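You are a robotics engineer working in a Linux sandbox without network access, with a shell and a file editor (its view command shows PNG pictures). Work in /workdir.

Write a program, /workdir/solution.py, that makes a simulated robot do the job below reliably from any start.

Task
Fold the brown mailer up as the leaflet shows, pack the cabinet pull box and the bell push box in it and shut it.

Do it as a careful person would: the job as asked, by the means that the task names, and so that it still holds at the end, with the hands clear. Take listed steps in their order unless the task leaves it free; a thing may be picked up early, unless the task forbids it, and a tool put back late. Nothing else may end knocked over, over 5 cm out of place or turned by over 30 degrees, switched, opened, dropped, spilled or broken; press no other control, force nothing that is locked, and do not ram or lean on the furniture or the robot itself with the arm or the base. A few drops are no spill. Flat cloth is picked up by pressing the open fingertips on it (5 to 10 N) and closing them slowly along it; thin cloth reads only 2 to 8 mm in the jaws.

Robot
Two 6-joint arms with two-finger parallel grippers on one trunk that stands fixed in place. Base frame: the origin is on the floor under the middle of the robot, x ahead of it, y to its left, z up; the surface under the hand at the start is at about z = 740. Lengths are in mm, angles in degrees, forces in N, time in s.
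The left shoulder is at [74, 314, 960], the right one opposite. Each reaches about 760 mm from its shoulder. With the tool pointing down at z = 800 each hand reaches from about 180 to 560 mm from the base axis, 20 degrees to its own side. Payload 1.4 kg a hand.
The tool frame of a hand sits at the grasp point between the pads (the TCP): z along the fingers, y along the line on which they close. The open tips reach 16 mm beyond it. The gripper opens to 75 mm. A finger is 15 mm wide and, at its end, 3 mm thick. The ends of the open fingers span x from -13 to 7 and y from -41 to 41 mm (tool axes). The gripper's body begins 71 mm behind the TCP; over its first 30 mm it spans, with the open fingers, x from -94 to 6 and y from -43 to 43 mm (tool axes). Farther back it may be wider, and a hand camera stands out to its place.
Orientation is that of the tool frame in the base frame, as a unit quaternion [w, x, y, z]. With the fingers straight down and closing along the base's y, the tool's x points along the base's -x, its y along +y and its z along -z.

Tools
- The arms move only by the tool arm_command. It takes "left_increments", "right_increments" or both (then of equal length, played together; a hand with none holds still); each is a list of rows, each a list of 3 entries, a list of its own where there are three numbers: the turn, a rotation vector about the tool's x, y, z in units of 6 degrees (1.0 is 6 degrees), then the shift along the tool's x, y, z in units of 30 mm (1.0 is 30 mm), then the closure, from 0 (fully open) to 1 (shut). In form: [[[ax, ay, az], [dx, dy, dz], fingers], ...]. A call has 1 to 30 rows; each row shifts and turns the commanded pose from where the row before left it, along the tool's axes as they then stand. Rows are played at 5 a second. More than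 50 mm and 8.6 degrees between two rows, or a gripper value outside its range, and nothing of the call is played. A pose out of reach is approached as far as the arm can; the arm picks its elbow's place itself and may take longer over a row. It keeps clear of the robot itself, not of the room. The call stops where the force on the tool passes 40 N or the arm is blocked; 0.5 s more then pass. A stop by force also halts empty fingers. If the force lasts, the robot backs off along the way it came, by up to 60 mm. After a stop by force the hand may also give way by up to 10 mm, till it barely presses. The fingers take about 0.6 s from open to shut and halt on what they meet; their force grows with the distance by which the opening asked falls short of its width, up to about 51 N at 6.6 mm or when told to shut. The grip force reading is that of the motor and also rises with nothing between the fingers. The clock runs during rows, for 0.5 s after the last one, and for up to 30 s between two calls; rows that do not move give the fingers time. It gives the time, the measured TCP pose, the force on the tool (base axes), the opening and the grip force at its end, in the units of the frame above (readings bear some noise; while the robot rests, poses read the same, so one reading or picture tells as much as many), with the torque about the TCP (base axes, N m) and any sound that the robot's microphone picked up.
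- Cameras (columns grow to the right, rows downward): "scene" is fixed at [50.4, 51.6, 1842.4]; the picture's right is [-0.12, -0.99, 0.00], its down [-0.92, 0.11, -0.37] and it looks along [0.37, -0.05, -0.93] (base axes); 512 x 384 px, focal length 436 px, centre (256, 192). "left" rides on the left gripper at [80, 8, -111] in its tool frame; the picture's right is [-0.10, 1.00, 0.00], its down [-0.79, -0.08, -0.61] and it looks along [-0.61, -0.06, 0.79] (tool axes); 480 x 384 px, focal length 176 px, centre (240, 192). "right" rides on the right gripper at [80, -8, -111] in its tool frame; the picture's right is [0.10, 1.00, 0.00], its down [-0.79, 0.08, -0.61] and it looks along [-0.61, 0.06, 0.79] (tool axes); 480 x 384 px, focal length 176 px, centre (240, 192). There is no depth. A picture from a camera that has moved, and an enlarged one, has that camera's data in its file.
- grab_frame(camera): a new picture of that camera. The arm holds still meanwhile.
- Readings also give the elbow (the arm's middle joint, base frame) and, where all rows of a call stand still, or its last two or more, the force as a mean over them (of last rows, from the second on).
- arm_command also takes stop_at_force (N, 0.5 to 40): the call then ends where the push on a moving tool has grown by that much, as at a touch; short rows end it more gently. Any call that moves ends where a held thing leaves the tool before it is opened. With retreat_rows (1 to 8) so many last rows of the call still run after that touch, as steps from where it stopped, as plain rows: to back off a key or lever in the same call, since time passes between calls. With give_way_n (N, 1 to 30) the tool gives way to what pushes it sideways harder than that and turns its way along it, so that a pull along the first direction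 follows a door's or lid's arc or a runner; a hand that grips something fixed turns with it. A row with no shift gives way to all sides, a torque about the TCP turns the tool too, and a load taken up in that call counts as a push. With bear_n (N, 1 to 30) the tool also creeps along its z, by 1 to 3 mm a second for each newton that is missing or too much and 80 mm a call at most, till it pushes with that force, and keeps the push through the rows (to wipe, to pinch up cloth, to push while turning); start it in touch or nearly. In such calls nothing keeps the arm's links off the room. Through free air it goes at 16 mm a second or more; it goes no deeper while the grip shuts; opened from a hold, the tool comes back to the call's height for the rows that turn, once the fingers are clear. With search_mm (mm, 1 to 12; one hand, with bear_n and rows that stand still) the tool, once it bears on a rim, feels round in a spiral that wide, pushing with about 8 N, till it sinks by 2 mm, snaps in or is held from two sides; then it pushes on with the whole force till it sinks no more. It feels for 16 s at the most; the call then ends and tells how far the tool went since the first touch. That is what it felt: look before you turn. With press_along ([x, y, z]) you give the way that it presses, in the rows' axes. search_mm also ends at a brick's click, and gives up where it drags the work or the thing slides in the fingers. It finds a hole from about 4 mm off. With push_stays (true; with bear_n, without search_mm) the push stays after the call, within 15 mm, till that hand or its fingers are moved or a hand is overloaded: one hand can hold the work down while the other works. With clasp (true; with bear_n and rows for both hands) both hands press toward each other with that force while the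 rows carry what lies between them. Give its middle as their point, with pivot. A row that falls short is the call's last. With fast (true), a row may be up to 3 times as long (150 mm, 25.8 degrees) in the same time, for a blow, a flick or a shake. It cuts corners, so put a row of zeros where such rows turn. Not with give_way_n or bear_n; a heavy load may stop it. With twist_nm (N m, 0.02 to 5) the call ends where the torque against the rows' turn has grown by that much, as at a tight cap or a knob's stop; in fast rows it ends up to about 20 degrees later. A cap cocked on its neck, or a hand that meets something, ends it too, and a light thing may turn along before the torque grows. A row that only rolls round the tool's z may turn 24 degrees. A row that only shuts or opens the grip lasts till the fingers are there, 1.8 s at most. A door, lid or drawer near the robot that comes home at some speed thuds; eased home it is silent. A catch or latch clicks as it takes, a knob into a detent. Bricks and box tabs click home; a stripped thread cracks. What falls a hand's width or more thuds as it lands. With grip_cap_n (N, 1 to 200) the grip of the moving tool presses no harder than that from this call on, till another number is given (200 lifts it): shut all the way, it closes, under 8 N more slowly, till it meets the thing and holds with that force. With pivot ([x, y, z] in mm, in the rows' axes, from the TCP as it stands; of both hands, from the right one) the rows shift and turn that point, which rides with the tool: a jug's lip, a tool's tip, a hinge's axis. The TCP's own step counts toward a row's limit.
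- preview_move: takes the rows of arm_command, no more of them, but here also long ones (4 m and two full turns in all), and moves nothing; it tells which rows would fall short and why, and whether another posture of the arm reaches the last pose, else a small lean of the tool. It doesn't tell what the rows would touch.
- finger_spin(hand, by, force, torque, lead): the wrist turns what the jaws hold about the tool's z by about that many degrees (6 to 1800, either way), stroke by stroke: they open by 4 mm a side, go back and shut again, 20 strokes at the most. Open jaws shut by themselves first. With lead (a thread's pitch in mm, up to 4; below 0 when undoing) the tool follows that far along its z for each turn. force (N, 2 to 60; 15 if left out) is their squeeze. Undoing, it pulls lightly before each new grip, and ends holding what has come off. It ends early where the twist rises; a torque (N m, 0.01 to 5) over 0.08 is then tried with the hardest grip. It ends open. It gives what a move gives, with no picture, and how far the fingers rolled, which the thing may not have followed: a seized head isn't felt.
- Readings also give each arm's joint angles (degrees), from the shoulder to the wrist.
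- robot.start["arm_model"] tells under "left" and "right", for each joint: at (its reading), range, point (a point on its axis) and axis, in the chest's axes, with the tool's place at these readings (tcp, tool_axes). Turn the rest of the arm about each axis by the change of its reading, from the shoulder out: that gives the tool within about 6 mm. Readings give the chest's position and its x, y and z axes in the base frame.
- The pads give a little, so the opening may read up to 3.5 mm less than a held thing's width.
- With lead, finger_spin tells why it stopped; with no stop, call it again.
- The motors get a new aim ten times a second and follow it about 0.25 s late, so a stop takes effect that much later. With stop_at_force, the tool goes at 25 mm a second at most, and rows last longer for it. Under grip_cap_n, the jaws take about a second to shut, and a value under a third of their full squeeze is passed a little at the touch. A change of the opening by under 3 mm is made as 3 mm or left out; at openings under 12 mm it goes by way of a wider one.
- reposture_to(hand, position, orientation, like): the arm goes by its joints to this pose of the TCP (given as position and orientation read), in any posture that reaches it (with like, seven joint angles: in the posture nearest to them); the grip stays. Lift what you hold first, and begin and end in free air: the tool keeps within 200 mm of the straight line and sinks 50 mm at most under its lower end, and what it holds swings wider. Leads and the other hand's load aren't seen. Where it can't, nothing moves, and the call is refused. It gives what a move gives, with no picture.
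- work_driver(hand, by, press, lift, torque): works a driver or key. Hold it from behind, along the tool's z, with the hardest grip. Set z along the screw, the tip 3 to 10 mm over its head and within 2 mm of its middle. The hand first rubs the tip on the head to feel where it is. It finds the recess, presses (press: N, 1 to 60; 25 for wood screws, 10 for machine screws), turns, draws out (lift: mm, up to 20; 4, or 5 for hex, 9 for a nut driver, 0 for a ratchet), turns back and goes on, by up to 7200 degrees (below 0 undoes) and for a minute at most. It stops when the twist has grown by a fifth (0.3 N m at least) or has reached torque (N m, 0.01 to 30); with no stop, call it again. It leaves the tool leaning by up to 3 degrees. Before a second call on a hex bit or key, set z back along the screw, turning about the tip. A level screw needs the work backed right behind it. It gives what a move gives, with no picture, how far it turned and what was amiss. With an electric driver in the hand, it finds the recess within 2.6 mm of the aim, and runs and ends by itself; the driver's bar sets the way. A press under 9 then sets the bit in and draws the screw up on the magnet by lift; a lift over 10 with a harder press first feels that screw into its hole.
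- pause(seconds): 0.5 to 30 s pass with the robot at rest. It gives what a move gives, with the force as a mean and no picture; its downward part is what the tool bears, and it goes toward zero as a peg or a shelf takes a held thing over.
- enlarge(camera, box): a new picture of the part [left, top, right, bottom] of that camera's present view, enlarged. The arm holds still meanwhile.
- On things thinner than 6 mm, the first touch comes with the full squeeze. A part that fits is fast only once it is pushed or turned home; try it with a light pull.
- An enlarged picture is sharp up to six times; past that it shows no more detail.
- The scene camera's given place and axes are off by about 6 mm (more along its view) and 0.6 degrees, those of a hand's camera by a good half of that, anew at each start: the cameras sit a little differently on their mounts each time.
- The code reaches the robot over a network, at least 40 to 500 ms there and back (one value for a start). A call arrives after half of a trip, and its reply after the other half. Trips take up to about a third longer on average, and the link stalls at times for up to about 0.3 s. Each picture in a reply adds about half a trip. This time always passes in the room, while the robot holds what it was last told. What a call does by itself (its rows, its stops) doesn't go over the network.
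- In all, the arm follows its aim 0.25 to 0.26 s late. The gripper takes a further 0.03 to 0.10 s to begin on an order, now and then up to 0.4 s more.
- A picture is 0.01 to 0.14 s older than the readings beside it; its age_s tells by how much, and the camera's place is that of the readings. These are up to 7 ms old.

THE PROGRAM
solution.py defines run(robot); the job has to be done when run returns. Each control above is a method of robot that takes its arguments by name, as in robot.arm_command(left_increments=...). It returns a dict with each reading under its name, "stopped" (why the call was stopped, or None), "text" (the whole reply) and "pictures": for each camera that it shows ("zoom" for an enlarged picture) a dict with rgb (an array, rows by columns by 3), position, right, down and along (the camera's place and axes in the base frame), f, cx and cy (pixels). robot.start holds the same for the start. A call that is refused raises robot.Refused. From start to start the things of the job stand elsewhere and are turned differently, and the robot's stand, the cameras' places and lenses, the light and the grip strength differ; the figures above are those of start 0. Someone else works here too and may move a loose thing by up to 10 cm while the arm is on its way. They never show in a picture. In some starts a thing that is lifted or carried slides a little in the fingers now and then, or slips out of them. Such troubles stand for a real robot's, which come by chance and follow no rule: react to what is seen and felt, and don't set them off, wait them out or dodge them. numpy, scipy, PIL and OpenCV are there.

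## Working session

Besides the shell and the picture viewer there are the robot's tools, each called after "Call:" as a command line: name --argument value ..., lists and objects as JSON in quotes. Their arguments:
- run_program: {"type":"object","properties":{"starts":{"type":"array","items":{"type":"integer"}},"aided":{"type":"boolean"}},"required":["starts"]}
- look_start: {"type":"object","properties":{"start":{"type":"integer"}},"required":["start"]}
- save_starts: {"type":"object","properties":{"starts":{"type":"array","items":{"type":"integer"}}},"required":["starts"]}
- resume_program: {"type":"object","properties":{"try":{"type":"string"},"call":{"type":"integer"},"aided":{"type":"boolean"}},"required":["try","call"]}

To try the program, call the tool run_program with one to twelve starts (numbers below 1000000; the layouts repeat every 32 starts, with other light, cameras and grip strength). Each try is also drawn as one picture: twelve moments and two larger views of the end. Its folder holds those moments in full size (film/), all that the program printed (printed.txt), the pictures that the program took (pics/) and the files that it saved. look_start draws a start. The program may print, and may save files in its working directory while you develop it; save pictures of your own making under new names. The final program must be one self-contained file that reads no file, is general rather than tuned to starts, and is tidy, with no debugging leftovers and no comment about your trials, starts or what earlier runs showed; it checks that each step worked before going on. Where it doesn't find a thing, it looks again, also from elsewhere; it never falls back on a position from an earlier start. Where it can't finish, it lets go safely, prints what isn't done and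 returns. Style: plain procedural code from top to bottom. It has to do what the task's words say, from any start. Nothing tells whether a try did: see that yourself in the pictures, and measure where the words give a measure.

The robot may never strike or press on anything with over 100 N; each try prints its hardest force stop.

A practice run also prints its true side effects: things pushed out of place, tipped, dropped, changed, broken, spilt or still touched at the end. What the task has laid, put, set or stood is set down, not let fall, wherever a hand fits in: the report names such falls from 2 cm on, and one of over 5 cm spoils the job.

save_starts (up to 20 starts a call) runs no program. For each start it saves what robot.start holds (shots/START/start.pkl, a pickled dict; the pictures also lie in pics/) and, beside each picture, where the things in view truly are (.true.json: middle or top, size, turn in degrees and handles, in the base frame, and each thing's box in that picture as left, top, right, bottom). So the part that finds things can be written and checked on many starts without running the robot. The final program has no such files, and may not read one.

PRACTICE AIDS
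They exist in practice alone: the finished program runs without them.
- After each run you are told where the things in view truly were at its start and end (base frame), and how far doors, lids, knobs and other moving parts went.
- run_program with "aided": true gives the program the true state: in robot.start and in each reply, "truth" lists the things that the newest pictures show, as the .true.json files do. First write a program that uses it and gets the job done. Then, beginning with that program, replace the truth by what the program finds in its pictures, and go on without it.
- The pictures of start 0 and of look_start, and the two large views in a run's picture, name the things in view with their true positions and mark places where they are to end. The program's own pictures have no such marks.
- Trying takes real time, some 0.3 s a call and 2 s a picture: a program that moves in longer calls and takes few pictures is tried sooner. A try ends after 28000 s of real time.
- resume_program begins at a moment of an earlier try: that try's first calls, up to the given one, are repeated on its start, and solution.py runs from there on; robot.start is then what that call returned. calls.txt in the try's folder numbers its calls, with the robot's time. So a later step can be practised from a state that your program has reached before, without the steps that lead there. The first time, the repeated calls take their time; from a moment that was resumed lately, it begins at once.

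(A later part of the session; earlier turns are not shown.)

```bash
cd /workdir; cat runs/053_start27/trace.txt | cut -c1-200
```

```text
   leaflet [ 748. -394.] -92 1.17
   calibration [4, 4] [0.8 0.8 0.9 0.9 0.7 0.6 0.7 0.8] [array([-2. ,  0. ,  0.6,  0.1, -2.3,  1.7]), array([ 0.4,  0.2, -0.2, -1.1,  0.4,  3. ])]
   leaflet [ 747. -390.] -88 0.51
look #18 0.97 404,22,-85 
   item cabinet pull box [475. 306. 750.] 0.25 6
   item bell push box [ 556. -208.  750.] 0.39 6
   places [(410.0, 110.0, -56), (430.0, 10.0, -90), (442.0, 10.0, -92)]
[set the cabinet pull box aside @35 t=68 cpu=12]
    cabi true [483. 308. 750.] 154.0 0 in box [-277.  106.    8.] err [-3.  4.  0.] 1
    bell true [ 562. -212.  750.] -144.0 0 in box [248. 136.   8.] err [-6.  4.  0.] 2
   park cabinet pull box 180 0 26
    cabi true [483. 308. 750.] 154.0 0 in box [-277.  106.    8.] err [-3.  1.  0.] 1
    bell true [ 562. -212.  750.] -144.0 0 in box [248. 136.   8.] err [-6.  4.  0.] 2
    . load l tip=-278,103,4 err=1,0,-4 F=-1,-0,4 g=44 400,18,741,-85,0 
    cabi true [386. 519. 750.] 179.0 0 in box [-497.   29.    8.] err [-6.  1.  0.] 1
    bell true [ 562. -212.  750.] -144.0 0 in box [248. 136.   8.] err [-6.  4.  0.] 2
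look #23 0.98 403,22,-85 
[set the bell push box aside @55 t=105 cpu=13]
    cabi true [386. 519. 750.] 179.0 0 in box [-497.   30.    8.] err [-6.  1.  0.] 1
    bell true [ 562. -212.  750.] -144.0 0 in box [248. 136.   8.] err [-1. -6.  0.] 1
   park bell push box 180 24 32
    cabi true [386. 519. 750.] 179.0 0 in box [-497.   30.    8.] err [-6.  1.  0.] 1
    bell true [ 562. -212.  750.] -144.0 0 in box [248. 136.   8.] err [-3. -5.  0.] 1
    . load r tip=254,132,8 err=1,-0,1 F=-2,0,4 g=49 400,18,741,-85,0 
    cabi true [386. 519. 750.] 179.0 0 in box [-497.   30.    8.] err [-6.  1.  0.] 1
    bell true [ 345. -425.  750.] 180.0 0 in box [ 439. -100.    8.] err [-6. -1.  0.] 0
look #28 0.97 403,22,-85 
[move the blank within reach @76 t=140 cpu=15]
   drag [410. 110.] -56 [-120.   92.] [120. -92.] -22
look #31 0.96 417,105,-60 
[calibrate the arms @90 t=160 cpu=21]
   calibration [7, 7] [0.8 0.8 1.3 0.6 0.4 1.1 0.9 0.9 1.  1.1 0.6 1.2 1.1 0.5] [array([-2.1,  0.2, -0.1,  0.4, -2.4,  1.6]), array([ 0.2,  0.1,  0.1, -1.6,  0.2,  2.9])]
look #47 0.96 417,106,-60 
[lift the wing @123 t=241 cpu=27]
    . edge l tip=-125,188,-4 err=-10,-6,-4 F=-1,-0,21 g=0 414,100,742,-60,0 
    . prised l tip=-125,188,-4 err=-10,-6,-4 F=-1,-0,21 g=0 414,100,742,-60,0 
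  >> stopped in row 3 (left hand): the arm was blocked (hand on something outside); the commanded pose is now the measured one
   HITCH stopped in row 3 (left hand): the arm was blocked (hand on something outside); the commanded pose is now the measured one
look #50 0.96 416,107,-59 
[lift the wing @146 t=281 cpu=28]
    . edge l tip=-119,187,-6 err=-4,-8,-5 F=-3,1,23 g=62 413,104,742,-60,0 
    . prised l tip=-105,191,19 err=-2,-3,-6 F=-4,4,20 g=53 413,104,742,-60,0 LW=47
look #53 0.95 414,105,-59 LW=19
[raise the front wall @165 t=320 cpu=29]
   glance left 95 104 [5.6 0. ]
    . edge l tip=-28,-102,0 err=-3,-7,2 F=-0,2,26 g=68 410,99,742,-60,0 
    . prised l tip=-27,-83,23 err=-2,-0,-4 F=-6,-1,17 g=63 411,100,741,-60,0 front=47
look #56 0.84 414,105,-59 front=18 LW=19
[raise the front wall @184 t=357 cpu=33]
   glance left 108 114 [5.8 0. ]
    . under r tip=65,-135,-2 err=0,-21,-3 F=-10,-13,12 g=0 412,101,741,-60,0 front=12 LW=19
    . 25 r tip=65,-129,9 err=5,-19,-8 F=-4,-5,-2 g=0 412,102,741,-60,0 front=21 LW=19
    . 45 r tip=61,-114,26 err=6,-15,-4 F=-6,-12,0 g=0 416,107,741,-59,0 front=32 LW=19
    . 65 r tip=58,-95,45 err=8,-11,7 F=-7,-13,4 g=0 419,112,741,-59,0 front=50 LW=19
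    . 90 r tip=51,-48,54 err=1,19,14 F=-8,-4,2 g=0 419,112,741,-59,0 front=96
    . 115 r tip=53,-30,49 err=3,18,9 F=-8,-5,4 g=0 419,112,741,-59,0 front=115
    . 140 r tip=53,-15,39 err=3,15,5 F=-6,-4,3 g=0 419,112,741,-59,0 front=134
    . pressed r tip=53,-6,17 err=3,8,0 F=-2,-1,16 g=0 419,112,741,-59,0 front=158 LFE=-69 RFE=-64
look #59 0.80 422,112,-58 front=93 LFE=-38 LW=19 RFE=-28
[raise the back wall @211 t=414 cpu=36]
    . pinch l tip=-111,192,11 err=-1,0,-3 F=7,6,-0 g=2 418,107,741,-58,0 LFE=-38 LW=29 RFE=-28
    . upright l tip=-115,55,130 err=-1,1,-0 F=2,-1,-2 g=2 416,107,741,-57,0 LW=-9 lid=5 RFE=-28
    . over l tip=-109,-44,87 err=-1,-4,4 F=2,2,4 g=2 411,101,741,-61,0 back=140 LBE=-7 LFE=-38 LW=-33 lid=9 RFE=-28
look #62 0.68 429,108,-54 back=74 front=93 LFE=-39 LW=-3 RFE=-28
[square the mailer up @244 t=482 cpu=40]
    . pinch r tip=56,-60,41 err=1,-0,-0 F=1,1,0 g=2 424,102,742,-54,0 back=73 LFE=-38 LW=-3 RFE=-28
look #65 0.91 431,10,-90 back=70 front=93 LFE=-38 LW=-3 RFE=-28
[fold the right ears in @259 t=510 cpu=41]
    . pinch l tip=-57,-60,42 err=-2,-0,-0 F=3,-2,-0 g=2 426,9,742,-91,0 back=70 LFE=-38 LW=-3 RFE=-28
    . lean l tip=-56,-84,40 err=-1,-11,-1 F=1,-3,13 g=2 414,5,742,-92,0 back=70 front=76 LFE=-25 LW=-3 RFE=-23
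    . back ear r tip=82,86,27 err=26,18,-4 F=-5,-6,4 g=0 417,18,742,-86,0 back=53 front=74 LFE=-17 RBE=80 RFE=-25
    . front ear r tip=62,-55,29 err=7,7,-3 F=8,-2,-2 g=0 415,16,742,-88,0 back=72 front=74 LFE=-19 RBE=45 RFE=163
    . lean l tip=-61,-66,40 err=-6,-6,-2 F=-5,3,13 g=2 415,16,741,-88,0 back=72 LFE=-28 LW=-3 RBE=45
look #68 0.81 416,18,-90 back=72 front=92 LFE=-29 LW=-3 RBE=45 RFE=94
[fold the right ears in @303 t=584 cpu=44]
   glance left 125 237 [4.6 0.2]
    . pinch l tip=-54,-59,42 err=1,1,0 F=-3,4,1 g=2 413,14,742,-90,0 back=71 LFE=-28 LW=-3 RBE=44
    . lean l tip=-54,-80,40 err=1,-7,-1 F=1,-2,13 g=2 419,4,742,-91,0 back=70 front=75 LFE=-20 LW=-3 RBE=44
    . back ear r tip=59,78,32 err=4,11,1 F=-6,-2,2 g=0 418,4,741,-91,0 back=46 front=73 LFE=-17 RBE=165
    . lean l tip=-56,-61,41 err=-1,-1,-1 F=-4,3,12 g=2 418,4,742,-90,0 back=54 LFE=-28 LW=-3
look #71 0.87 423,9,-90 back=54 front=92 LFE=-29 LW=-3 RBE=93 RFE=94
[fold the left ears in @333 t=636 cpu=45]
    . pinch r tip=54,-59,42 err=-1,0,1 F=4,2,0 g=2 419,4,742,-90,0 back=54 LFE=-28
    . lean r tip=55,-76,40 err=0,-3,-1 F=4,0,8 g=2 416,5,742,-89,1 back=54 front=74 LFE=-28
    . back ear l tip=-78,85,25 err=-23,14,-5 F=-6,6,3 g=0 420,-9,743,-95,1 back=70 front=74 LBE=78 LW=-3
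    . front ear l tip=-64,-56,27 err=-8,6,-4 F=7,3,-2 g=0 416,-7,742,-92,0 back=74 front=73 LBE=43 LFE=166
    . lean r tip=60,-61,41 err=5,-1,-1 F=-4,-4,11 g=2 418,-4,742,-92,0 back=73 LBE=43 LFE=94
look #74 0.87 421,-1,-90 back=73 front=92 LBE=44 LFE=95 LW=-3 RBE=91 RFE=93
[fold the left ears in @377 t=711 cpu=48]
   glance right 168 228 [4.6 0.4]
    . pinch r tip=55,-59,41 err=0,0,-1 F=-5,-2,1 g=2 416,-2,742,-91,0 back=72 LBE=43 LFE=94
    . lean r tip=57,-76,38 err=2,-3,-2 F=3,1,11 g=2 425,5,742,-91,0 back=72 front=74 LBE=43 LFE=94
    . back ear l tip=-60,76,35 err=-4,10,5 F=-5,2,2 g=0 425,4,742,-91,0 back=49 front=72 LBE=160 LFE=94 LW=-3
    . lean r tip=57,-59,40 err=2,1,-2 F=-4,-3,12 g=2 425,4,742,-91,0 back=54 LFE=94
look #77 0.87 430,6,-90 back=55 front=92 LBE=91 LFE=95 LW=-3 RBE=92 RFE=92
[lift the right side @409 t=765 cpu=51]
    . edge r tip=209,2,-2 err=5,-3,-1 F=0,2,21 g=62 425,1,742,-91,0 back=54 LFE=94
    . prised r tip=191,4,23 err=-0,-1,-4 F=-4,-5,19 g=60 425,1,742,-91,0 back=54 LFE=94 RBE=115 RI=45
look #80 0.87 431,5,-90 back=55 front=92 LBE=90 LFE=95 LW=-3 RBE=93 RFE=93 RI=19
[lift the left side @428 t=804 cpu=52]
    . edge l tip=-209,1,-2 err=-6,-4,-1 F=-0,-1,22 g=63 426,4,742,-90,0 back=54 LFE=94 LW=-3 RI=18
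    . prised l tip=-192,4,23 err=-0,-1,-4 F=-3,5,19 g=60 426,4,742,-90,0 back=54 LBE=122 LFE=94 LI=47 LW=-3
look #83 0.86 434,4,-90 back=55 front=92 LBE=91 LFE=95 LI=21 LW=-3 RBE=93 RFE=88 RI=20  ## TRUE 428,-1,742,-90,0 d=1 RFE:92
[roll the right side in @444 t=836 cpu=54]
    . pinch l tip=-95,48,46 err=-0,0,-0 F=-4,3,1 g=2 429,-1,742,-90,0 back=55 LFE=94 LI=19 LW=-3
    . upright l tip=-94,19,25 err=1,-4,-4 F=-1,0,17 g=2 430,-1,742,-89,0 LFE=94 LI=18 LW=-3
    . under r tip=222,-18,-2 err=-0,-3,-3 F=5,-4,-4 g=0 430,-1,742,-89,0 LFE=94 LI=18 LW=-3 RI=18
    . 20,6,25 r tip=199,-15,64 err=-3,1,-0 F=5,-2,-4 g=0 430,-1,742,-89,0 LFE=94 LI=18 LW=-3 RI=28 RO=21 RT=6
    . 45,10,36 r tip=148,-23,104 err=-4,-4,1 F=4,-3,-1 g=0 430,-1,742,-90,0 LFE=94 LI=18 LW=-3 RI=36 RO=48 RT=10
    . 68,10,42 r tip=102,-27,108 err=-2,-7,-3 F=4,-2,-1 g=0 430,-1,742,-90,0 LFE=94 LI=18 LW=-3 RI=33 RO=74 RT=9
    . 86,12,46 r tip=67,-27,101 err=1,-5,-2 F=0,-2,4 g=0 430,-1,742,-90,0 LFE=94 LW=-3 RI=37 RT=10
    . 55,0,18 r tip=154,-20,93 err=-0,-0,-1 F=-5,2,1 g=0 430,-1,742,-90,0 LFE=94 LI=18 LW=-3 RI=21 RO=56
    . 52,0,18 r tip=152,-24,70 err=0,-4,-2 F=0,-0,2 g=0 430,-1,742,-90,0 LFE=94 LI=18 LW=-3 RI=21 RO=54
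    . 75,6,26 r tip=113,-27,87 err=-1,-6,-1 F=4,-1,-3 g=0 430,-1,742,-90,0 LFE=94 LW=-3 RI=21 RO=78
    . 88,14,40 r tip=96,-36,74 err=7,-14,-12 F=-2,-10,8 g=0 430,-1,741,-90,0 LFE=94 LW=-3 RI=23 RT=12
    . 88,45,42 r tip=80,-29,65 err=3,-7,-12 F=-3,-2,6 g=50 430,0,741,-90,0 LFE=94 LW=-3 RT=16
    . 88,80,45 r tip=75,-27,50 err=6,-4,-6 F=-2,-0,2 g=50 430,0,741,-90,0 LFE=94 LW=-3 RI=117 RT=15
    . 87,92,48 r tip=72,-24,37 err=5,-2,-4 F=-1,0,-0 g=42 430,0,741,-90,0 LFE=94 LW=-3 RI=130 RT=14
    . 86,95,58 r tip=72,-23,30 err=1,-1,-0 F=-4,-1,2 g=35 430,0,741,-90,0 LFE=94 LW=-3 RI=138 RT=13
  >> stopped in row 6 (right hand): the held thing left the tool; the commanded pose is now the measured one
    . 87,95,68 r tip=73,-23,29 err=-5,-1,1 F=-2,-2,-0 g=25 430,0,742,-90,0 LFE=94 LW=-3 RI=137 RT=19
    . squeeze r tip=95,-18,17 err=0,0,4 F=1,3,1 g=8 430,0,741,-90,0 LFE=94 LW=-3 RI=123 RT=56
    . draw 6 r tip=95,-21,21 err=0,-3,1 F=0,1,8 g=9 429,0,741,-90,0 LFE=94 LW=-3 RI=121 RT=59
    . draw 11 r tip=95,-22,20 err=-0,-4,0 F=0,1,12 g=9 429,0,741,-90,0 LFE=94 LW=-3 RI=120 RT=60
    . draw 15 r tip=95,-23,19 err=-0,-5,-1 F=2,1,17 g=9 429,0,741,-90,0 LFE=94 LW=-3 RI=120 RT=60
    . draw 19 r tip=96,-24,15 err=1,-6,-5 F=0,1,19 g=9 429,0,741,-90,0 LFE=94 LW=-3 RI=119 RT=60
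    . seat r tip=99,-17,67 err=4,-9,-4 F=1,1,16 g=4 429,0,741,-90,0 LFE=95 LW=-3 RI=85 RO=51 RT=35
look #86 0.86 435,3,-89 back=76 front=92 LBE=90 LFE=95 LI=20 LW=-3 RBE=88 RFE=92 RI=80 RO=49 RT=38
[roll the right side in @510 t=947 cpu=57]
    . pinch l tip=-95,32,38 err=-0,0,-1 F=4,-3,1 g=2 429,-2,741,-90,0 back=75 LFE=94 LI=18 LW=-3 RI=81
    . upright l tip=-93,16,23 err=2,-7,-6 F=0,0,22 g=2 430,-2,743,-90,1 LFE=94 LI=18 LW=-3 RI=81
    . under r tip=223,-20,-2 err=1,-5,-3 F=5,-5,-2 g=0 429,-2,743,-90,1 LFE=94 LI=18 LW=-3 RI=81 RO=51 RT=34
    . 20,6,25 r tip=196,-21,67 err=-7,-5,2 F=4,-2,-3 g=0 429,-2,743,-90,1 LFE=94 LI=18 LW=-3 RI=81 RO=51 RT=34
    . 45,10,36 r tip=144,-29,102 err=-8,-10,-1 F=3,-2,-2 g=0 429,-2,742,-90,1 LFE=94 LI=18 LW=-3 RI=81 RO=51 RT=34
    . 68,10,42 r tip=98,-32,105 err=-5,-11,-7 F=3,-2,-2 g=0 429,-2,742,-90,1 LFE=94 LW=-3 RI=81 RO=51 RT=34
    . 86,12,46 r tip=66,-34,92 err=-1,-12,-11 F=-1,-1,3 g=0 429,-2,742,-90,1 LFE=94 LW=-3 RI=81 RO=51 RT=34
    . 55,0,18 r tip=151,-22,90 err=-3,-3,-4 F=-4,2,2 g=0 429,-2,742,-90,1 LFE=94 LW=-3 RI=81 RO=51 RT=34
    . 52,0,18 r tip=149,-25,67 err=-3,-6,-6 F=0,1,3 g=0 429,-2,742,-90,1 LFE=94 LI=18 LW=-3 RI=81 RO=51 RT=34
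    . 75,6,26 r tip=110,-31,84 err=-5,-10,-4 F=4,-1,-3 g=0 429,-2,742,-90,1 LFE=94 LW=-3 RI=81 RO=51 RT=34
    . 88,14,40 r tip=86,-41,69 err=-2,-19,-17 F=1,-3,5 g=0 429,-2,742,-90,0 LFE=94 LW=-3 RI=85 RO=52 RT=34
    . 88,45,42 r tip=67,-38,107 err=-9,-16,31 F=-9,-4,23 g=47 429,-1,741,-90,0 LFE=94 LI=18 LW=-3 RBE=94 RI=86 RO=52 RT=34
    . 88,80,45 r tip=60,-38,104 err=-9,-16,48 F=-11,-10,23 g=47 430,-1,741,-90,0 LFE=94 LW=-3 RBE=100 RFE=97 RI=86 RO=53 RT=34
    . 87,92,48 r tip=51,-34,90 err=-15,-12,49 F=-11,-8,25 g=40 432,1,741,-89,0 LFE=94 LW=-3 RBE=107 RFE=109 RO=54 RT=30
    . 86,95,58 r tip=52,-35,73 err=-19,-13,43 F=-13,-6,28 g=32 433,1,741,-88,0 LFE=94 LW=-3 RBE=109 RFE=115 RO=55 RT=30
    . 87,95,68 r tip=56,-34,70 err=-22,-12,42 F=-12,-3,25 g=26 433,1,741,-88,0 LFE=94 LW=-3 RBE=110 RFE=116 RO=56 RT=30
    . squeeze r tip=73,-29,66 err=-22,-11,53 F=-10,-2,28 g=0 435,1,741,-88,0 LW=-3 RBE=112 RFE=118 RI=95 RO=57 RT=24
   HITCH the right side won't close
look #89 0.87 449,-20,-89 back=75 front=92 LBE=90 LFE=95 LI=18 LW=-3 RBE=86 RFE=115 RI=75 RO=47 RT=39  ## TRUE 444,-23,741,-90,0 d=1 RFE:92
[roll the right side in @553 t=1023 cpu=61]
    . pinch r tip=55,-60,45 err=-0,0,3 F=-0,0,-0 g=2 444,-23,742,-90,0 back=73 LFE=94 RI=82 RO=46 RT=30
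look #92 0.86 434,5,-91 back=72 front=92 LBE=90 LFE=95 LI=19 LW=-4 RBE=86 RFE=93 RI=79 RO=45 RT=36
[roll the right side in @569 t=1048 cpu=62]
    . pinch l tip=-95,34,39 err=-0,-1,-1 F=-0,-0,-1 g=2 428,2,742,-91,0 back=71 LFE=94 LI=18 LW=-3
    . upright l tip=-95,15,22 err=-0,-8,-7 F=3,-1,18 g=2 428,2,742,-91,1 LFE=94 LI=18 LW=-3
    . under r tip=223,-18,-3 err=1,-3,-4 F=4,-4,-2 g=0 428,2,742,-91,0 LFE=94 LI=18 LW=-3 RI=82 RO=46 RT=30
    . 20,6,25 r tip=195,-20,68 err=-7,-4,4 F=3,-2,-2 g=0 427,2,742,-91,0 LFE=94 LI=18 LW=-3 RI=82 RO=46 RT=30
    . 45,10,36 r tip=146,-26,102 err=-5,-7,-1 F=5,-3,-2 g=0 427,2,742,-91,0 LFE=94 LI=18 LW=-3 RI=82 RO=46 RT=30
    . 68,10,42 r tip=101,-29,105 err=-2,-8,-7 F=4,-1,-3 g=0 427,2,742,-91,0 LFE=94 LW=-3 RI=82 RO=46 RT=30
    . 86,12,46 r tip=67,-31,93 err=0,-9,-10 F=-2,-2,3 g=0 427,2,742,-91,0 LFE=94 LW=-3 RI=82 RO=46 RT=30
    . 55,0,18 r tip=152,-19,91 err=-2,0,-3 F=-3,3,1 g=0 427,2,742,-91,0 LFE=94 LI=18 LW=-3 RI=82 RO=46 RT=30
    . 52,0,18 r tip=150,-24,67 err=-1,-4,-5 F=1,1,3 g=0 427,2,742,-91,0 LFE=94 LI=18 LW=-3 RI=82 RO=46 RT=30
    . 75,6,26 r tip=112,-28,83 err=-3,-7,-5 F=4,-1,-3 g=0 427,2,742,-91,0 LFE=94 LW=-3 RI=82 RO=46 RT=30
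    . 88,14,40 r tip=88,-40,67 err=-0,-18,-19 F=1,-2,3 g=0 427,2,742,-91,0 LFE=94 LI=18 LW=-3 RI=86 RO=49 RT=34
    . 88,45,42 r tip=68,-38,107 err=-9,-16,31 F=-9,-7,24 g=48 427,2,741,-91,0 LFE=94 LW=-3 RBE=94 RFE=95 RI=86 RO=49 RT=34
    . 88,80,45 r tip=60,-37,104 err=-9,-15,48 F=-11,-12,24 g=48 427,3,741,-91,0 LFE=94 LW=-3 RBE=101 RFE=103 RI=86 RO=50 RT=34
    . 87,92,48 r tip=49,-31,90 err=-17,-9,49 F=-12,-9,27 g=40 431,7,741,-89,0 LFE=94 LW=-3 RBE=111 RFE=120 RO=52 RT=33
    . 86,95,58 r tip=51,-32,73 err=-20,-10,43 F=-12,-7,27 g=33 432,7,741,-89,0 LFE=94 LW=-3 RBE=115 RFE=129 RO=53 RT=33
    . 87,95,68 r tip=54,-31,70 err=-23,-9,41 F=-11,-3,25 g=25 432,7,741,-89,0 LFE=94 LW=-3 RBE=116 RFE=130 RO=53 RT=33
    . squeeze r tip=70,-23,68 err=-25,-5,55 F=-11,-1,28 g=0 433,7,741,-88,0 LW=-3 RBE=117 RFE=135 RO=53 RT=26
   HITCH the right side won't close
look #95 0.88 445,-13,-90 back=75 front=90 LBE=91 LFE=94 LI=18 LW=-3 RBE=89 RFE=93 RI=84 RO=49 RT=30
[roll the right side in @613 t=1124 cpu=65]
    . pinch r tip=55,-61,41 err=0,0,-1 F=-1,-2,-1 g=2 441,-16,742,-91,0 back=73 LFE=94 RI=82 RO=47 RT=30
look #98 0.85 436,7,-91 back=73 front=90 LBE=91 LFE=95 LI=18 LW=-3 RBE=91 RFE=92 RI=79 RO=46 RT=36
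[roll the right side in @629 t=1148 cpu=66]
    . pinch l tip=-94,34,40 err=1,0,0 F=-0,2,2 g=2 431,4,742,-91,0 back=72 LFE=94 LI=18 LW=-3
    . upright l tip=-93,18,26 err=2,-5,-3 F=-1,0,16 g=2 431,4,742,-91,0 LFE=94 LI=18 LW=-3
    . under r tip=222,-18,1 err=-0,-3,-0 F=2,-2,-3 g=0 431,4,742,-91,0 LFE=94 LI=18 LW=-3 RI=82 RO=47 RT=30
    . 20,6,25 r tip=196,-20,72 err=-6,-3,7 F=1,-1,-2 g=0 431,4,742,-91,0 LFE=94 LI=18 LW=-3 RI=82 RO=47 RT=30
    . 45,10,36 r tip=146,-26,108 err=-5,-7,5 F=5,-2,-1 g=0 431,4,742,-91,0 LFE=94 LI=18 LW=-3 RI=82 RO=47 RT=30
    . 68,10,42 r tip=100,-27,113 err=-3,-6,1 F=4,-1,-1 g=0 431,4,742,-91,0 LFE=94 LI=18 LW=-3 RI=82 RO=47 RT=30
    . 86,12,46 r tip=66,-32,97 err=-1,-10,-6 F=-4,-3,1 g=0 431,4,742,-91,0 LFE=94 LW=-3 RI=82 RO=47 RT=30
    . 55,0,18 r tip=150,-21,96 err=-3,-1,2 F=-2,2,-1 g=0 431,4,741,-91,0 LFE=94 LI=18 LW=-3 RI=82 RO=47 RT=30
    . 52,0,18 r tip=150,-23,72 err=-2,-4,0 F=-0,1,2 g=0 431,4,742,-91,0 LFE=94 LW=-3 RI=82 RO=47 RT=30
    . 75,6,26 r tip=109,-28,91 err=-6,-6,3 F=4,-1,-3 g=0 431,4,742,-91,0 LFE=94 LW=-3 RI=82 RO=47 RT=30
    . 88,14,40 r tip=86,-40,71 err=-2,-18,-15 F=0,-2,3 g=0 431,4,741,-91,0 LFE=94 LI=18 LW=-3 RI=84 RO=48 RT=33
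    . 88,45,42 r tip=68,-37,108 err=-9,-15,31 F=-11,-7,21 g=48 431,4,741,-91,0 LFE=94 LW=-3 RBE=95 RFE=95 RO=48 RT=34
    . 88,80,45 r tip=60,-37,104 err=-9,-15,48 F=-10,-11,21 g=48 431,4,741,-91,0 LFE=94 LW=-3 RBE=105 RFE=104 RO=48 RT=34
    . 87,92,48 r tip=51,-37,90 err=-16,-15,49 F=-12,-8,23 g=40 432,5,741,-91,0 LFE=94 LW=-3 RBE=133 RFE=130 RO=52 RT=33
    . 86,95,58 r tip=52,-37,75 err=-19,-15,44 F=-12,-5,27 g=32 432,5,741,-91,0 LFE=94 LW=-3 RBE=140 RFE=136 RO=52 RT=33
    . 87,95,68 r tip=55,-37,70 err=-23,-15,42 F=-12,-4,22 g=26 432,5,741,-91,0 LFE=94 LW=-3 RBE=143 RFE=139 RO=53 RT=33
    . squeeze r tip=74,-29,68 err=-21,-11,55 F=-10,-1,26 g=0 436,6,741,-89,0 LW=-3 RBE=148 RFE=145 RO=53 RT=30
   HITCH the right side won't close
look #101 0.87 459,-5,-92 back=74 front=87 LBE=90 LFE=94 LI=17 LW=-4 RBE=89 RFE=89 RI=79 RO=46 RT=36
[roll the right side in @672 t=1223 cpu=70]
    . pinch r tip=55,-62,42 err=-0,1,1 F=-1,-1,4 g=2 456,-8,741,-93,0 back=73 LFE=94 RI=82 RO=47 RT=31
look #104 0.85 439,7,-91 back=71 front=87 LBE=91 LFE=94 LI=17 LW=-4 RBE=90 RFE=91 RI=78 RO=46 RT=37
UNFINISHED roll the right side in
```

```bash
cd /workdir; for s in 5 12; do echo == $s; grep -v "cabi true\|bell true" runs/053_start$s/trace.txt | awk '/^\[roll/{n++} n<2' | cut -c1-150 | sed -E 's/ (LW|RW)=-[0-9]//g; s/ (LFE|RFE|LBE|RBE)=(8[5-9]|9[0-6])//g' | grep -v "^   item\|pinch\| load " ; done
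```

```text
== 5
   leaflet [ 685. -280.] -104 1.13
   calibration [4, 4] [0.7 0.5 0.5 0.5 1.  0.7 0.7 0.6] [array([-1.9, -0.1,  0.8, -0.4, -1.6, -1.1]), array([ 0.7, -0.1, -0.2, -2.3, -0.6,  1.7])]
   leaflet [ 690. -270.] -102 0.52
look #18 0.97 481,108,165 
   places [(410.0, 110.0, -56), (430.0, 10.0, -90), (442.0, 10.0, -92)]
[set the cabinet pull box aside @35 t=74 cpu=12]
   park cabinet pull box 180 24 -17
look #22 0.96 481,108,165 
[set the cabinet pull box aside @53 t=107 cpu=13]
   park cabinet pull box 180 24 44
look #27 0.97 481,108,165 
[set the bell push box aside @71 t=143 cpu=15]
   park bell push box 180 0 42
look #32 0.97 481,108,165 
[move the blank within reach @90 t=181 cpu=16]
   drag [384. 186.] -145 [-60. -95.] [ 60. 190.] 37
look #35 0.97 427,192,-160 
[move the blank within reach @104 t=204 cpu=20]
   drag [364. 159.] -110 [-120.  -92.] [120.  92.] 48
look #38 0.97 381,180,-123 
[move the blank within reach @118 t=230 cpu=26]
   drag [403. 124.] -73 [-135.    0.] [135.   0.] 18
look #41 0.97 392,137,-87 
[move the blank within reach @132 t=259 cpu=32]
   drag [410. 110.] -56 [-120.   92.] [120. -92.] -19
look #44 0.97 405,118,-62 
[move the blank within reach @146 t=285 cpu=39]
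   drag [410. 110.] -56 [-120.   92.] [120. -92.] -30
look #47 0.97 414,114,-58 
[calibrate the arms @160 t=310 cpu=40]
   calibration [7, 7] [0.6 0.5 1.2 0.3 0.4 0.6 0.7 0.8 0.7 0.9 0.7 0.8 0.8 0.4] [array([-2. ,  0.3, -0.1,  0.1, -1.5, -1.2]), array([ 0.6, -0.1, -0.1,
look #63 0.97 415,114,-58 
[lift the wing @193 t=393 cpu=44]
    . edge l tip=-119,189,-4 err=-4,-5,-4 F=-3,0,20 g=62 410,106,742,-59,0 
    . prised l tip=-106,193,20 err=-3,-2,-6 F=-5,4,18 g=53 410,106,742,-59,0 LW=47
look #66 0.96 414,111,-58 LW=19
[raise the front wall @209 t=432 cpu=45]
    . edge l tip=-29,-101,-1 err=-4,-6,1 F=-1,1,24 g=66 407,101,742,-59,0 
    . prised l tip=-27,-84,22 err=-2,-1,-5 F=-5,-1,18 g=63 407,101,741,-59,0 front=46
look #69 0.97 415,110,-57 front=18 LW=19
[raise the front wall @227 t=471 cpu=46]
   glance left 123 126 [4.5 0.1]
    . under r tip=64,-136,-1 err=-1,-22,-2 F=-8,-13,11 g=0 410,101,741,-59,0 front=12 LW=20
    . 25 r tip=64,-132,10 err=4,-22,-7 F=-5,-11,-1 g=0 410,101,741,-59,0 front=21 LW=20
    . 45 r tip=59,-116,27 err=4,-18,-3 F=-7,-12,0 g=0 414,109,741,-58,0 front=31 LW=20
    . 65 r tip=51,-102,41 err=1,-17,3 F=-7,-11,2 g=0 418,113,741,-58,0 front=44 LW=20
    . 90 r tip=47,-54,56 err=-3,13,16 F=-7,-5,3 g=1 418,113,741,-58,0 
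    . 115 r tip=50,-38,45 err=0,10,5 F=-7,-6,2 g=1 418,113,741,-58,0 front=111
    . 140 r tip=51,-23,34 err=1,7,0 F=-7,-4,4 g=1 418,113,741,-58,0 front=134
    . pressed r tip=52,-15,18 err=2,-1,1 F=-3,-5,17 g=0 418,113,741,-58,0 front=155 LFE=-58 RFE=-53
look #72 0.87 423,117,-56 front=92 LFE=-31 LW=19 RFE=-23
[raise the back wall @255 t=530 cpu=47]
    . upright l tip=-116,57,132 err=-3,3,2 F=2,1,-3 g=2 416,108,741,-57,0 lid=5 RFE=-22
    . over l tip=-110,-42,90 err=-1,-2,6 F=1,3,4 g=2 415,102,741,-60,0 back=139 LBE=-7 LFE=-313 lid=9 RFE=-22
look #75 0.78 428,111,-54 back=73 front=91 LFE=-31 RFE=-23
[square the mailer up @288 t=602 cpu=49]
   glance right 153 235 [4.7 0.3]
look #78 0.75 431,10,-90 back=64 front=90 LFE=-30 RFE=-22
[fold the right ears in @304 t=631 cpu=50]
   glance left 162 263 [5. 0.]
    . lean l tip=-53,-81,40 err=2,-8,-0 F=2,-2,12 g=3 417,2,741,-91,0 back=63 front=76 LFE=-21 RFE=-20
    . back ear r tip=83,90,26 err=27,18,-4 F=-5,-7,2 g=0 420,10,742,-87,0 back=58 front=74 LFE=-16 RBE=80 RFE=-23
    . front ear r tip=63,-52,30 err=8,10,-2 F=7,-3,0 g=0 418,9,742,-88,0 back=73 front=73 LFE=-18 RBE=44 RFE=162
    . lean l tip=-59,-62,41 err=-4,-2,-1 F=-4,3,14 g=3 418,9,741,-88,0 back=73 LFE=-24 RBE=44
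look #81 0.79 424,16,-89 back=73 front=92 LFE=-24 RBE=44
[fold the right ears in @346 t=708 cpu=53]
   glance left 129 240 [4.6 0.4]
    . lean l tip=-56,-80,37 err=-1,-7,-3 F=2,-2,9 g=2 418,1,742,-92,0 back=71 front=74 LFE=-18 RBE=44
    . back ear r tip=58,77,36 err=2,11,6 F=-6,-2,2 g=0 417,2,741,-91,0 back=47 front=73 LFE=-16 RBE=162
    . lean l tip=-56,-61,39 err=-1,-1,-3 F=-4,3,12 g=2 416,2,742,-91,0 back=53 LFE=-24
look #84 0.78 428,9,-90 back=54 front=89 LFE=-24
[fold the left ears in @375 t=764 cpu=55]
    . lean r tip=57,-77,39 err=2,-4,-2 F=3,-0,10 g=2 417,1,742,-90,0 back=54 front=74 LFE=-24
    . back ear l tip=-80,83,26 err=-25,12,-4 F=-6,7,2 g=0 421,-13,742,-96,0 back=77 front=73 LBE=78
    . front ear l tip=-60,-57,31 err=-5,5,-0 F=8,2,-0 g=0 416,-10,742,-93,0 back=74 front=73 LBE=43 LFE=165
    . lean r tip=63,-63,40 err=8,-3,-2 F=-5,-4,13 g=2 416,-10,741,-93,0 back=74 LBE=43
look #87 0.79 424,-2,-91 back=74 front=93 LBE=44
[fold the left ears in @419 t=844 cpu=58]
   glance right 143 222 [4.6 0.6]
    . lean r tip=57,-76,39 err=2,-3,-1 F=3,1,9 g=2 421,3,742,-90,0 back=71 front=73 LBE=43
    . back ear l tip=-56,75,38 err=-1,9,7 F=-5,2,3 g=0 422,1,742,-91,0 back=50 front=73 LBE=160
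    . lean r tip=57,-58,41 err=2,2,-1 F=-4,-4,12 g=2 422,1,742,-91,0 back=54
look #90 0.81 431,7,-90 back=55 front=92
[lift the right side @452 t=904 cpu=60]
    . edge r tip=208,4,-1 err=4,-1,1 F=1,0,22 g=65 422,-1,742,-91,0 back=54
    . prised r tip=191,6,24 err=-0,1,-4 F=-2,-4,18 g=60 422,-1,742,-91,0 back=54 RBE=121 RI=46
look #93 0.82 432,8,-90 back=55 front=92 RI=17
[lift the left side @471 t=944 cpu=61]
    . edge l tip=-207,2,-3 err=-4,-3,-1 F=1,-1,22 g=69 422,2,742,-91,0 back=54
    . prised l tip=-192,6,23 err=-1,1,-5 F=-2,5,18 g=60 422,2,742,-91,0 back=55 LBE=124 LI=46
look #96 0.83 432,7,-90 back=55 front=92 LI=19 RI=18
[roll the right side in @489 t=982 cpu=62]
    . upright l tip=-97,15,23 err=-2,-8,-6 F=2,-1,18 g=2 424,-1,742,-90,1 LI=18
    . under r tip=222,-18,-1 err=0,-3,-2 F=5,-4,-2 g=0 423,-1,742,-90,0 LI=18 RI=17
    . 20,6,25 r tip=201,-19,65 err=-1,-3,1 F=5,-4,-4 g=0 423,-1,742,-90,1 LI=18 RI=31 RO=18 RT=7
    . 45,10,36 r tip=151,-24,105 err=-1,-5,2 F=4,-3,-2 g=0 423,0,742,-90,0 LI=18 RI=39 RO=44 RT=10
    . 68,10,42 r tip=103,-28,112 err=-0,-8,-0 F=4,-1,-2 g=0 423,0,742,-91,0 RI=36 RO=71 RT=9
    . 86,12,46 r tip=68,-29,103 err=2,-7,0 F=-1,-3,4 g=0 423,0,742,-91,0 RI=36 RT=9
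    . 55,0,18 r tip=154,-20,98 err=-0,0,4 F=-4,2,1 g=0 423,0,742,-91,0 LI=18 RI=23 RO=55
    . 52,0,18 r tip=152,-24,73 err=0,-5,1 F=-0,0,3 g=0 423,0,742,-91,0 LI=18 RI=22 RO=54
    . 75,6,26 r tip=113,-28,89 err=-1,-7,1 F=5,-2,-2 g=0 423,0,742,-91,0 RI=22 RO=78
    . 88,14,40 r tip=95,-36,76 err=7,-14,-9 F=-1,-8,6 g=0 423,0,741,-91,0 RI=24 RT=10
    . 88,45,42 r tip=80,-32,68 err=3,-9,-9 F=-4,-0,5 g=50 423,0,741,-91,0 RI=86 RT=14
    . 88,80,45 r tip=73,-27,60 err=4,-4,4 F=-2,-0,3 g=50 423,0,741,-91,0 RI=100 RT=13
    . 87,92,48 r tip=70,-22,46 err=3,0,4 F=-0,1,1 g=42 423,0,741,-91,0 RI=120 RT=14
    . 86,95,58 r tip=70,-20,37 err=-1,2,6 F=-4,-2,3 g=33 423,0,741,-91,0 RI=132 RT=13
    . 87,95,68 r tip=73,-20,34 err=-5,2,6 F=-4,-3,2 g=25 423,0,741,-91,0 RI=139 RT=14
    . squeeze r tip=95,-13,21 err=-0,5,8 F=3,4,0 g=8 423,0,741,-91,0 RI=123 RT=56
    . draw 6 r tip=95,-18,25 err=0,0,5 F=0,1,12 g=9 423,0,741,-91,0 RI=120 RT=59
    . draw 11 r tip=96,-18,24 err=1,-0,4 F=-1,1,14 g=9 423,0,741,-91,0 RI=120 RT=60
    . draw 15 r tip=96,-20,16 err=1,-2,-4 F=-0,1,14 g=9 423,0,741,-91,0 RI=119 RT=60
    . draw 19 r tip=97,-22,8 err=2,-4,-12 F=2,2,14 g=9 423,0,741,-91,0 RI=119 RT=60
    . seat r tip=98,-14,68 err=3,-6,-3 F=0,-1,18 g=4 422,0,741,-91,0 RI=85 RO=51 RT=35
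look #99 0.77 431,8,-90 back=75 front=92 LI=20 RI=87 RO=50 RT=29
== 12
   leaflet [ 722. -305.] -98 1.15
   calibration [4, 4] [0.6 0.9 1.  0.5 0.7 1.4 0.7 0.6] [array([-0.4,  0.3,  0.1,  1.2,  1.4, -3.8]), array([ 0.4,  0.1,  0.6, -1. , -0.4,  3.9])]
   leaflet [ 714. -279.] -96 0.51
look #18 0.96 550,133,92 
   places [(410.0, 110.0, -56), (430.0, 10.0, -90), (442.0, 10.0, -92)]
[set the cabinet pull box aside @35 t=70 cpu=12]
   park cabinet pull box 180 0 31
look #23 0.96 549,131,92 
[set the bell push box aside @55 t=114 cpu=14]
   park bell push box 180 0 38
look #28 0.96 550,131,92 
[move the blank within reach @76 t=152 cpu=15]
   drag [492. 100.] 42 [120.  92.] [-203.    0.] 47
look #31 0.97 512,100,50 
[move the blank within reach @90 t=174 cpu=24]
   drag [456.  86.] 0 [ 60. 190.] [-135.    0.] -18
   glance right 140 153 [4.1 0.4]
look #34 0.96 478,95,10 
[move the blank within reach @104 t=202 cpu=30]
   drag [420.  99.] -40 [-60. 190.] [-60. -95.] -13
look #37 0.95 446,98,-29 
[move the blank within reach @118 t=229 cpu=38]
   drag [410. 110.] -56 [-120.   92.] [  0. -95.] -20
look #40 0.96 426,112,-49 
[move the blank within reach @132 t=255 cpu=42]
   drag [410. 110.] -56 [-120.   92.] [120. -92.] -30
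look #43 0.97 414,112,-53 
[calibrate the arms @146 t=278 cpu=44]
   calibration [7, 7] [0.3 0.6 1.2 0.6 0.2 0.4 0.8 0.9 0.9 1.2 0.9 0.9 0.8 0.4] [array([-0.5,  0.2, -0.1,  1.3,  1.5, -3.8]), array([ 0.2, -0.1,  0.5,
look #59 0.96 416,110,-54 
[lift the wing @179 t=356 cpu=48]
    . edge l tip=-122,189,-4 err=-7,-6,-4 F=-2,1,22 g=66 416,103,742,-54,0 
    . prised l tip=-106,192,20 err=-3,-3,-6 F=-4,4,19 g=54 416,103,742,-54,0 LW=48
look #62 0.96 415,111,-53 LW=17
[raise the front wall @198 t=397 cpu=49]
    . edge l tip=-28,-101,-1 err=-3,-6,0 F=0,2,25 g=67 416,101,742,-54,0 
    . prised l tip=-24,-83,22 err=1,0,-5 F=-4,-3,19 g=63 416,101,741,-54,0 front=46
look #65 0.95 416,113,-54 front=17 LW=18
[raise the front wall @214 t=433 cpu=51]
   glance left 110 114 [4. 0.]
    . under r tip=66,-139,-1 err=1,-25,-2 F=-9,-14,11 g=0 418,102,741,-54,0 front=14 LW=18
    . 25 r tip=66,-135,9 err=6,-24,-9 F=-6,-13,1 g=0 418,102,741,-54,0 front=22 LW=18
    . 45 r tip=64,-115,28 err=9,-16,-2 F=-7,-14,1 g=0 422,110,741,-52,0 front=34 LW=18
    . 65 r tip=52,-67,56 err=2,17,18 F=-3,-3,0 g=0 422,110,741,-52,0 front=86
    . 90 r tip=50,-51,53 err=-0,16,13 F=-8,-5,3 g=0 422,110,741,-52,0 front=101
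    . 115 r tip=53,-38,43 err=3,10,3 F=-9,-4,2 g=0 422,110,741,-52,0 front=118
    . 140 r tip=52,-26,34 err=2,3,1 F=-9,-6,5 g=0 422,110,741,-52,0 front=135
    . pressed r tip=51,-19,17 err=1,-5,-0 F=-2,-3,18 g=0 422,110,741,-52,0 front=157 LFE=-65 RFE=-60
look #68 0.86 423,117,-51 front=93 LFE=-35 LW=17 RFE=-28
[raise the back wall @241 t=490 cpu=52]
    . upright l tip=-117,54,127 err=-3,-0,-3 F=5,0,-2 g=2 420,107,741,-51,0 lid=4 RFE=-27
    . over l tip=-111,-42,87 err=-2,-2,4 F=-0,2,6 g=2 418,101,741,-54,0 back=140 LBE=-8 LFE=-353 lid=9 RFE=-27
look #71 0.78 419,110,-51 back=74 front=92 LFE=-35 RFE=-27
[square the mailer up @273 t=556 cpu=54]
   glance right 111 213 [8.6 0.8]
   HITCH the mailer has been moved
look #74 0.78 419,110,-51 back=74 front=92 LFE=-35 RFE=-27
[square the mailer up @283 t=574 cpu=55]
   glance right 130 219 [7.3 0.7]
look #77 0.76 431,9,-89 back=70 front=90 LFE=-34 RFE=-27
[fold the right ears in @295 t=598 cpu=58]
   glance left 165 238 [5.9 0.2]
    . lean l tip=-55,-82,40 err=-0,-9,-1 F=1,-2,12 g=2 422,2,742,-90,0 back=68 front=76 LFE=-23 RFE=-22
    . back ear r tip=83,86,30 err=28,18,-0 F=-5,-6,3 g=0 424,12,742,-85,0 back=54 front=74 LFE=-16 RBE=80 RFE=-24
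    . front ear r tip=64,-54,30 err=8,8,-1 F=8,-3,-0 g=0 422,11,742,-87,0 back=74 front=74 LFE=-18 RBE=44 RFE=162
    . lean l tip=-61,-64,40 err=-6,-4,-2 F=-5,4,12 g=3 422,10,741,-87,0 back=73 LFE=-27 RBE=44
look #80 0.77 421,19,-88 back=73 front=90 LFE=-26 RBE=44
[fold the right ears in @337 t=673 cpu=60]
   glance left 140 234 [7.5 0.9]
    . lean l tip=-56,-81,39 err=-1,-8,-1 F=2,-4,11 g=2 424,1,742,-91,0 back=71 front=75 LFE=-21 RBE=44
    . back ear r tip=58,74,35 err=2,7,4 F=-5,-1,2 g=0 422,1,741,-91,0 back=50 front=73 LFE=-17 RBE=165
    . lean l tip=-57,-62,40 err=-2,-2,-2 F=-4,2,12 g=2 422,1,742,-90,0 back=54 LFE=-27
look #83 0.78 423,11,-90 back=55 front=90 LFE=-26
[fold the left ears in @370 t=730 cpu=62]
   glance right 177 251 [7.4 0.7]
    . lean r tip=56,-76,39 err=1,-3,-2 F=2,-1,10 g=2 424,2,742,-90,1 back=55 front=74 LFE=-27
    . back ear l tip=-81,85,25 err=-26,13,-4 F=-4,7,3 g=0 429,-10,743,-95,1 back=61 front=73 LBE=80 LFE=-27
    . front ear l tip=-64,-52,32 err=-8,9,1 F=8,4,1 g=0 426,-8,742,-93,0 back=74 front=72 LBE=44 LFE=164
    . lean r tip=61,-60,40 err=6,0,-2 F=-3,-3,12 g=2 426,-8,742,-93,0 back=74 LBE=44
look #86 0.78 426,2,-90 back=73 front=92 LBE=45
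[fold the left ears in @414 t=806 cpu=65]
   glance right 146 217 [5.9 0.8]
    . lean r tip=59,-76,38 err=4,-3,-2 F=2,1,9 g=2 432,0,742,-91,0 back=71 front=73 LBE=44
    . back ear l tip=-58,73,36 err=-2,7,5 F=-6,2,2 g=0 431,0,742,-90,0 back=51 front=72 LBE=161
    . lean r tip=58,-58,39 err=3,2,-3 F=-4,-1,11 g=2 431,0,742,-90,0 back=56
look #89 0.81 433,6,-90 back=56 front=92 LI=3
[lift the right side @445 t=861 cpu=67]
    . edge r tip=209,4,-3 err=6,-1,-1 F=-1,0,22 g=64 431,-3,742,-90,0 back=56
    . prised r tip=191,6,22 err=0,1,-5 F=-3,-5,18 g=61 431,-3,742,-90,0 back=56 RBE=126 RI=47
look #92 0.83 434,8,-90 back=56 front=92 LI=3 RI=19
[lift the left side @461 t=895 cpu=68]
   glance left 190 238 [4.7 0.2]
    . edge l tip=-208,2,-2 err=-5,-3,-0 F=-0,-2,23 g=69 432,1,742,-90,0 back=56
    . prised l tip=-191,4,23 err=0,-1,-4 F=-1,3,16 g=60 432,0,742,-90,0 back=56 LBE=125 LI=47
look #95 0.83 435,6,-90 back=56 front=93 LI=19 RI=20
[roll the right side in @480 t=933 cpu=69]
    . upright l tip=-96,18,25 err=-1,-5,-4 F=0,-1,14 g=2 434,-2,742,-90,0 LI=18
    . under r tip=223,-21,-1 err=1,-6,-2 F=4,-4,-3 g=0 434,-2,741,-90,0 LI=18 RI=18
    . 20,6,25 r tip=197,-21,65 err=-5,-5,0 F=5,-4,-3 g=0 434,-2,742,-90,0 LI=18 RI=30 RO=22 RT=7
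    . 45,10,36 r tip=148,-25,104 err=-3,-7,1 F=5,-3,-2 g=0 434,-2,742,-90,0 LI=18 RI=36 RO=49 RT=9
    . 68,10,42 r tip=102,-30,108 err=-1,-10,-4 F=5,-2,-1 g=0 434,-2,741,-90,0 RI=35 RO=74 RT=9
    . 86,12,46 r tip=68,-31,97 err=1,-9,-6 F=-1,-3,4 g=0 434,-2,741,-90,0 RI=46 RT=13
    . 55,0,18 r tip=155,-21,93 err=1,-2,-1 F=-4,1,2 g=0 434,-2,741,-90,0 LI=18 RI=24 RO=55
    . 52,0,18 r tip=153,-24,70 err=1,-5,-3 F=1,-1,3 g=0 434,-2,741,-90,0 RI=22 RO=54
    . 75,6,26 r tip=113,-31,85 err=-2,-10,-3 F=2,-2,-2 g=0 434,-2,741,-90,0 RI=22 RO=80
    . 88,14,40 r tip=95,-35,77 err=7,-13,-9 F=-1,-9,9 g=0 434,-2,741,-90,0 RI=26 RT=10
    . 88,45,42 r tip=72,-34,113 err=-4,-11,37 F=-8,-8,23 g=48 435,-1,741,-90,0 RI=23 RT=51
    . 88,80,45 r tip=64,-32,108 err=-5,-10,52 F=-10,-12,23 g=48 435,-1,741,-90,0 RI=20 RT=65
    . 87,92,48 r tip=54,-21,93 err=-13,1,51 F=-10,-9,24 g=40 442,5,741,-86,0 RI=30 RT=68
    . 86,95,58 r tip=56,-22,76 err=-15,1,45 F=-11,-6,26 g=33 442,5,741,-86,0 RI=29 RT=70
    . 87,95,68 r tip=60,-20,71 err=-18,2,43 F=-10,-4,22 g=26 442,5,741,-86,0 RI=29 RT=72
    . squeeze r tip=86,-19,67 err=-9,-1,54 F=-6,0,18 g=0 442,5,741,-86,0 RI=35 RT=82
   HITCH the right side won't close
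look #98 0.72 434,-55,-78 back=74 front=92 LBE=80 LI=14 RI=36 RO=50 RT=49
```

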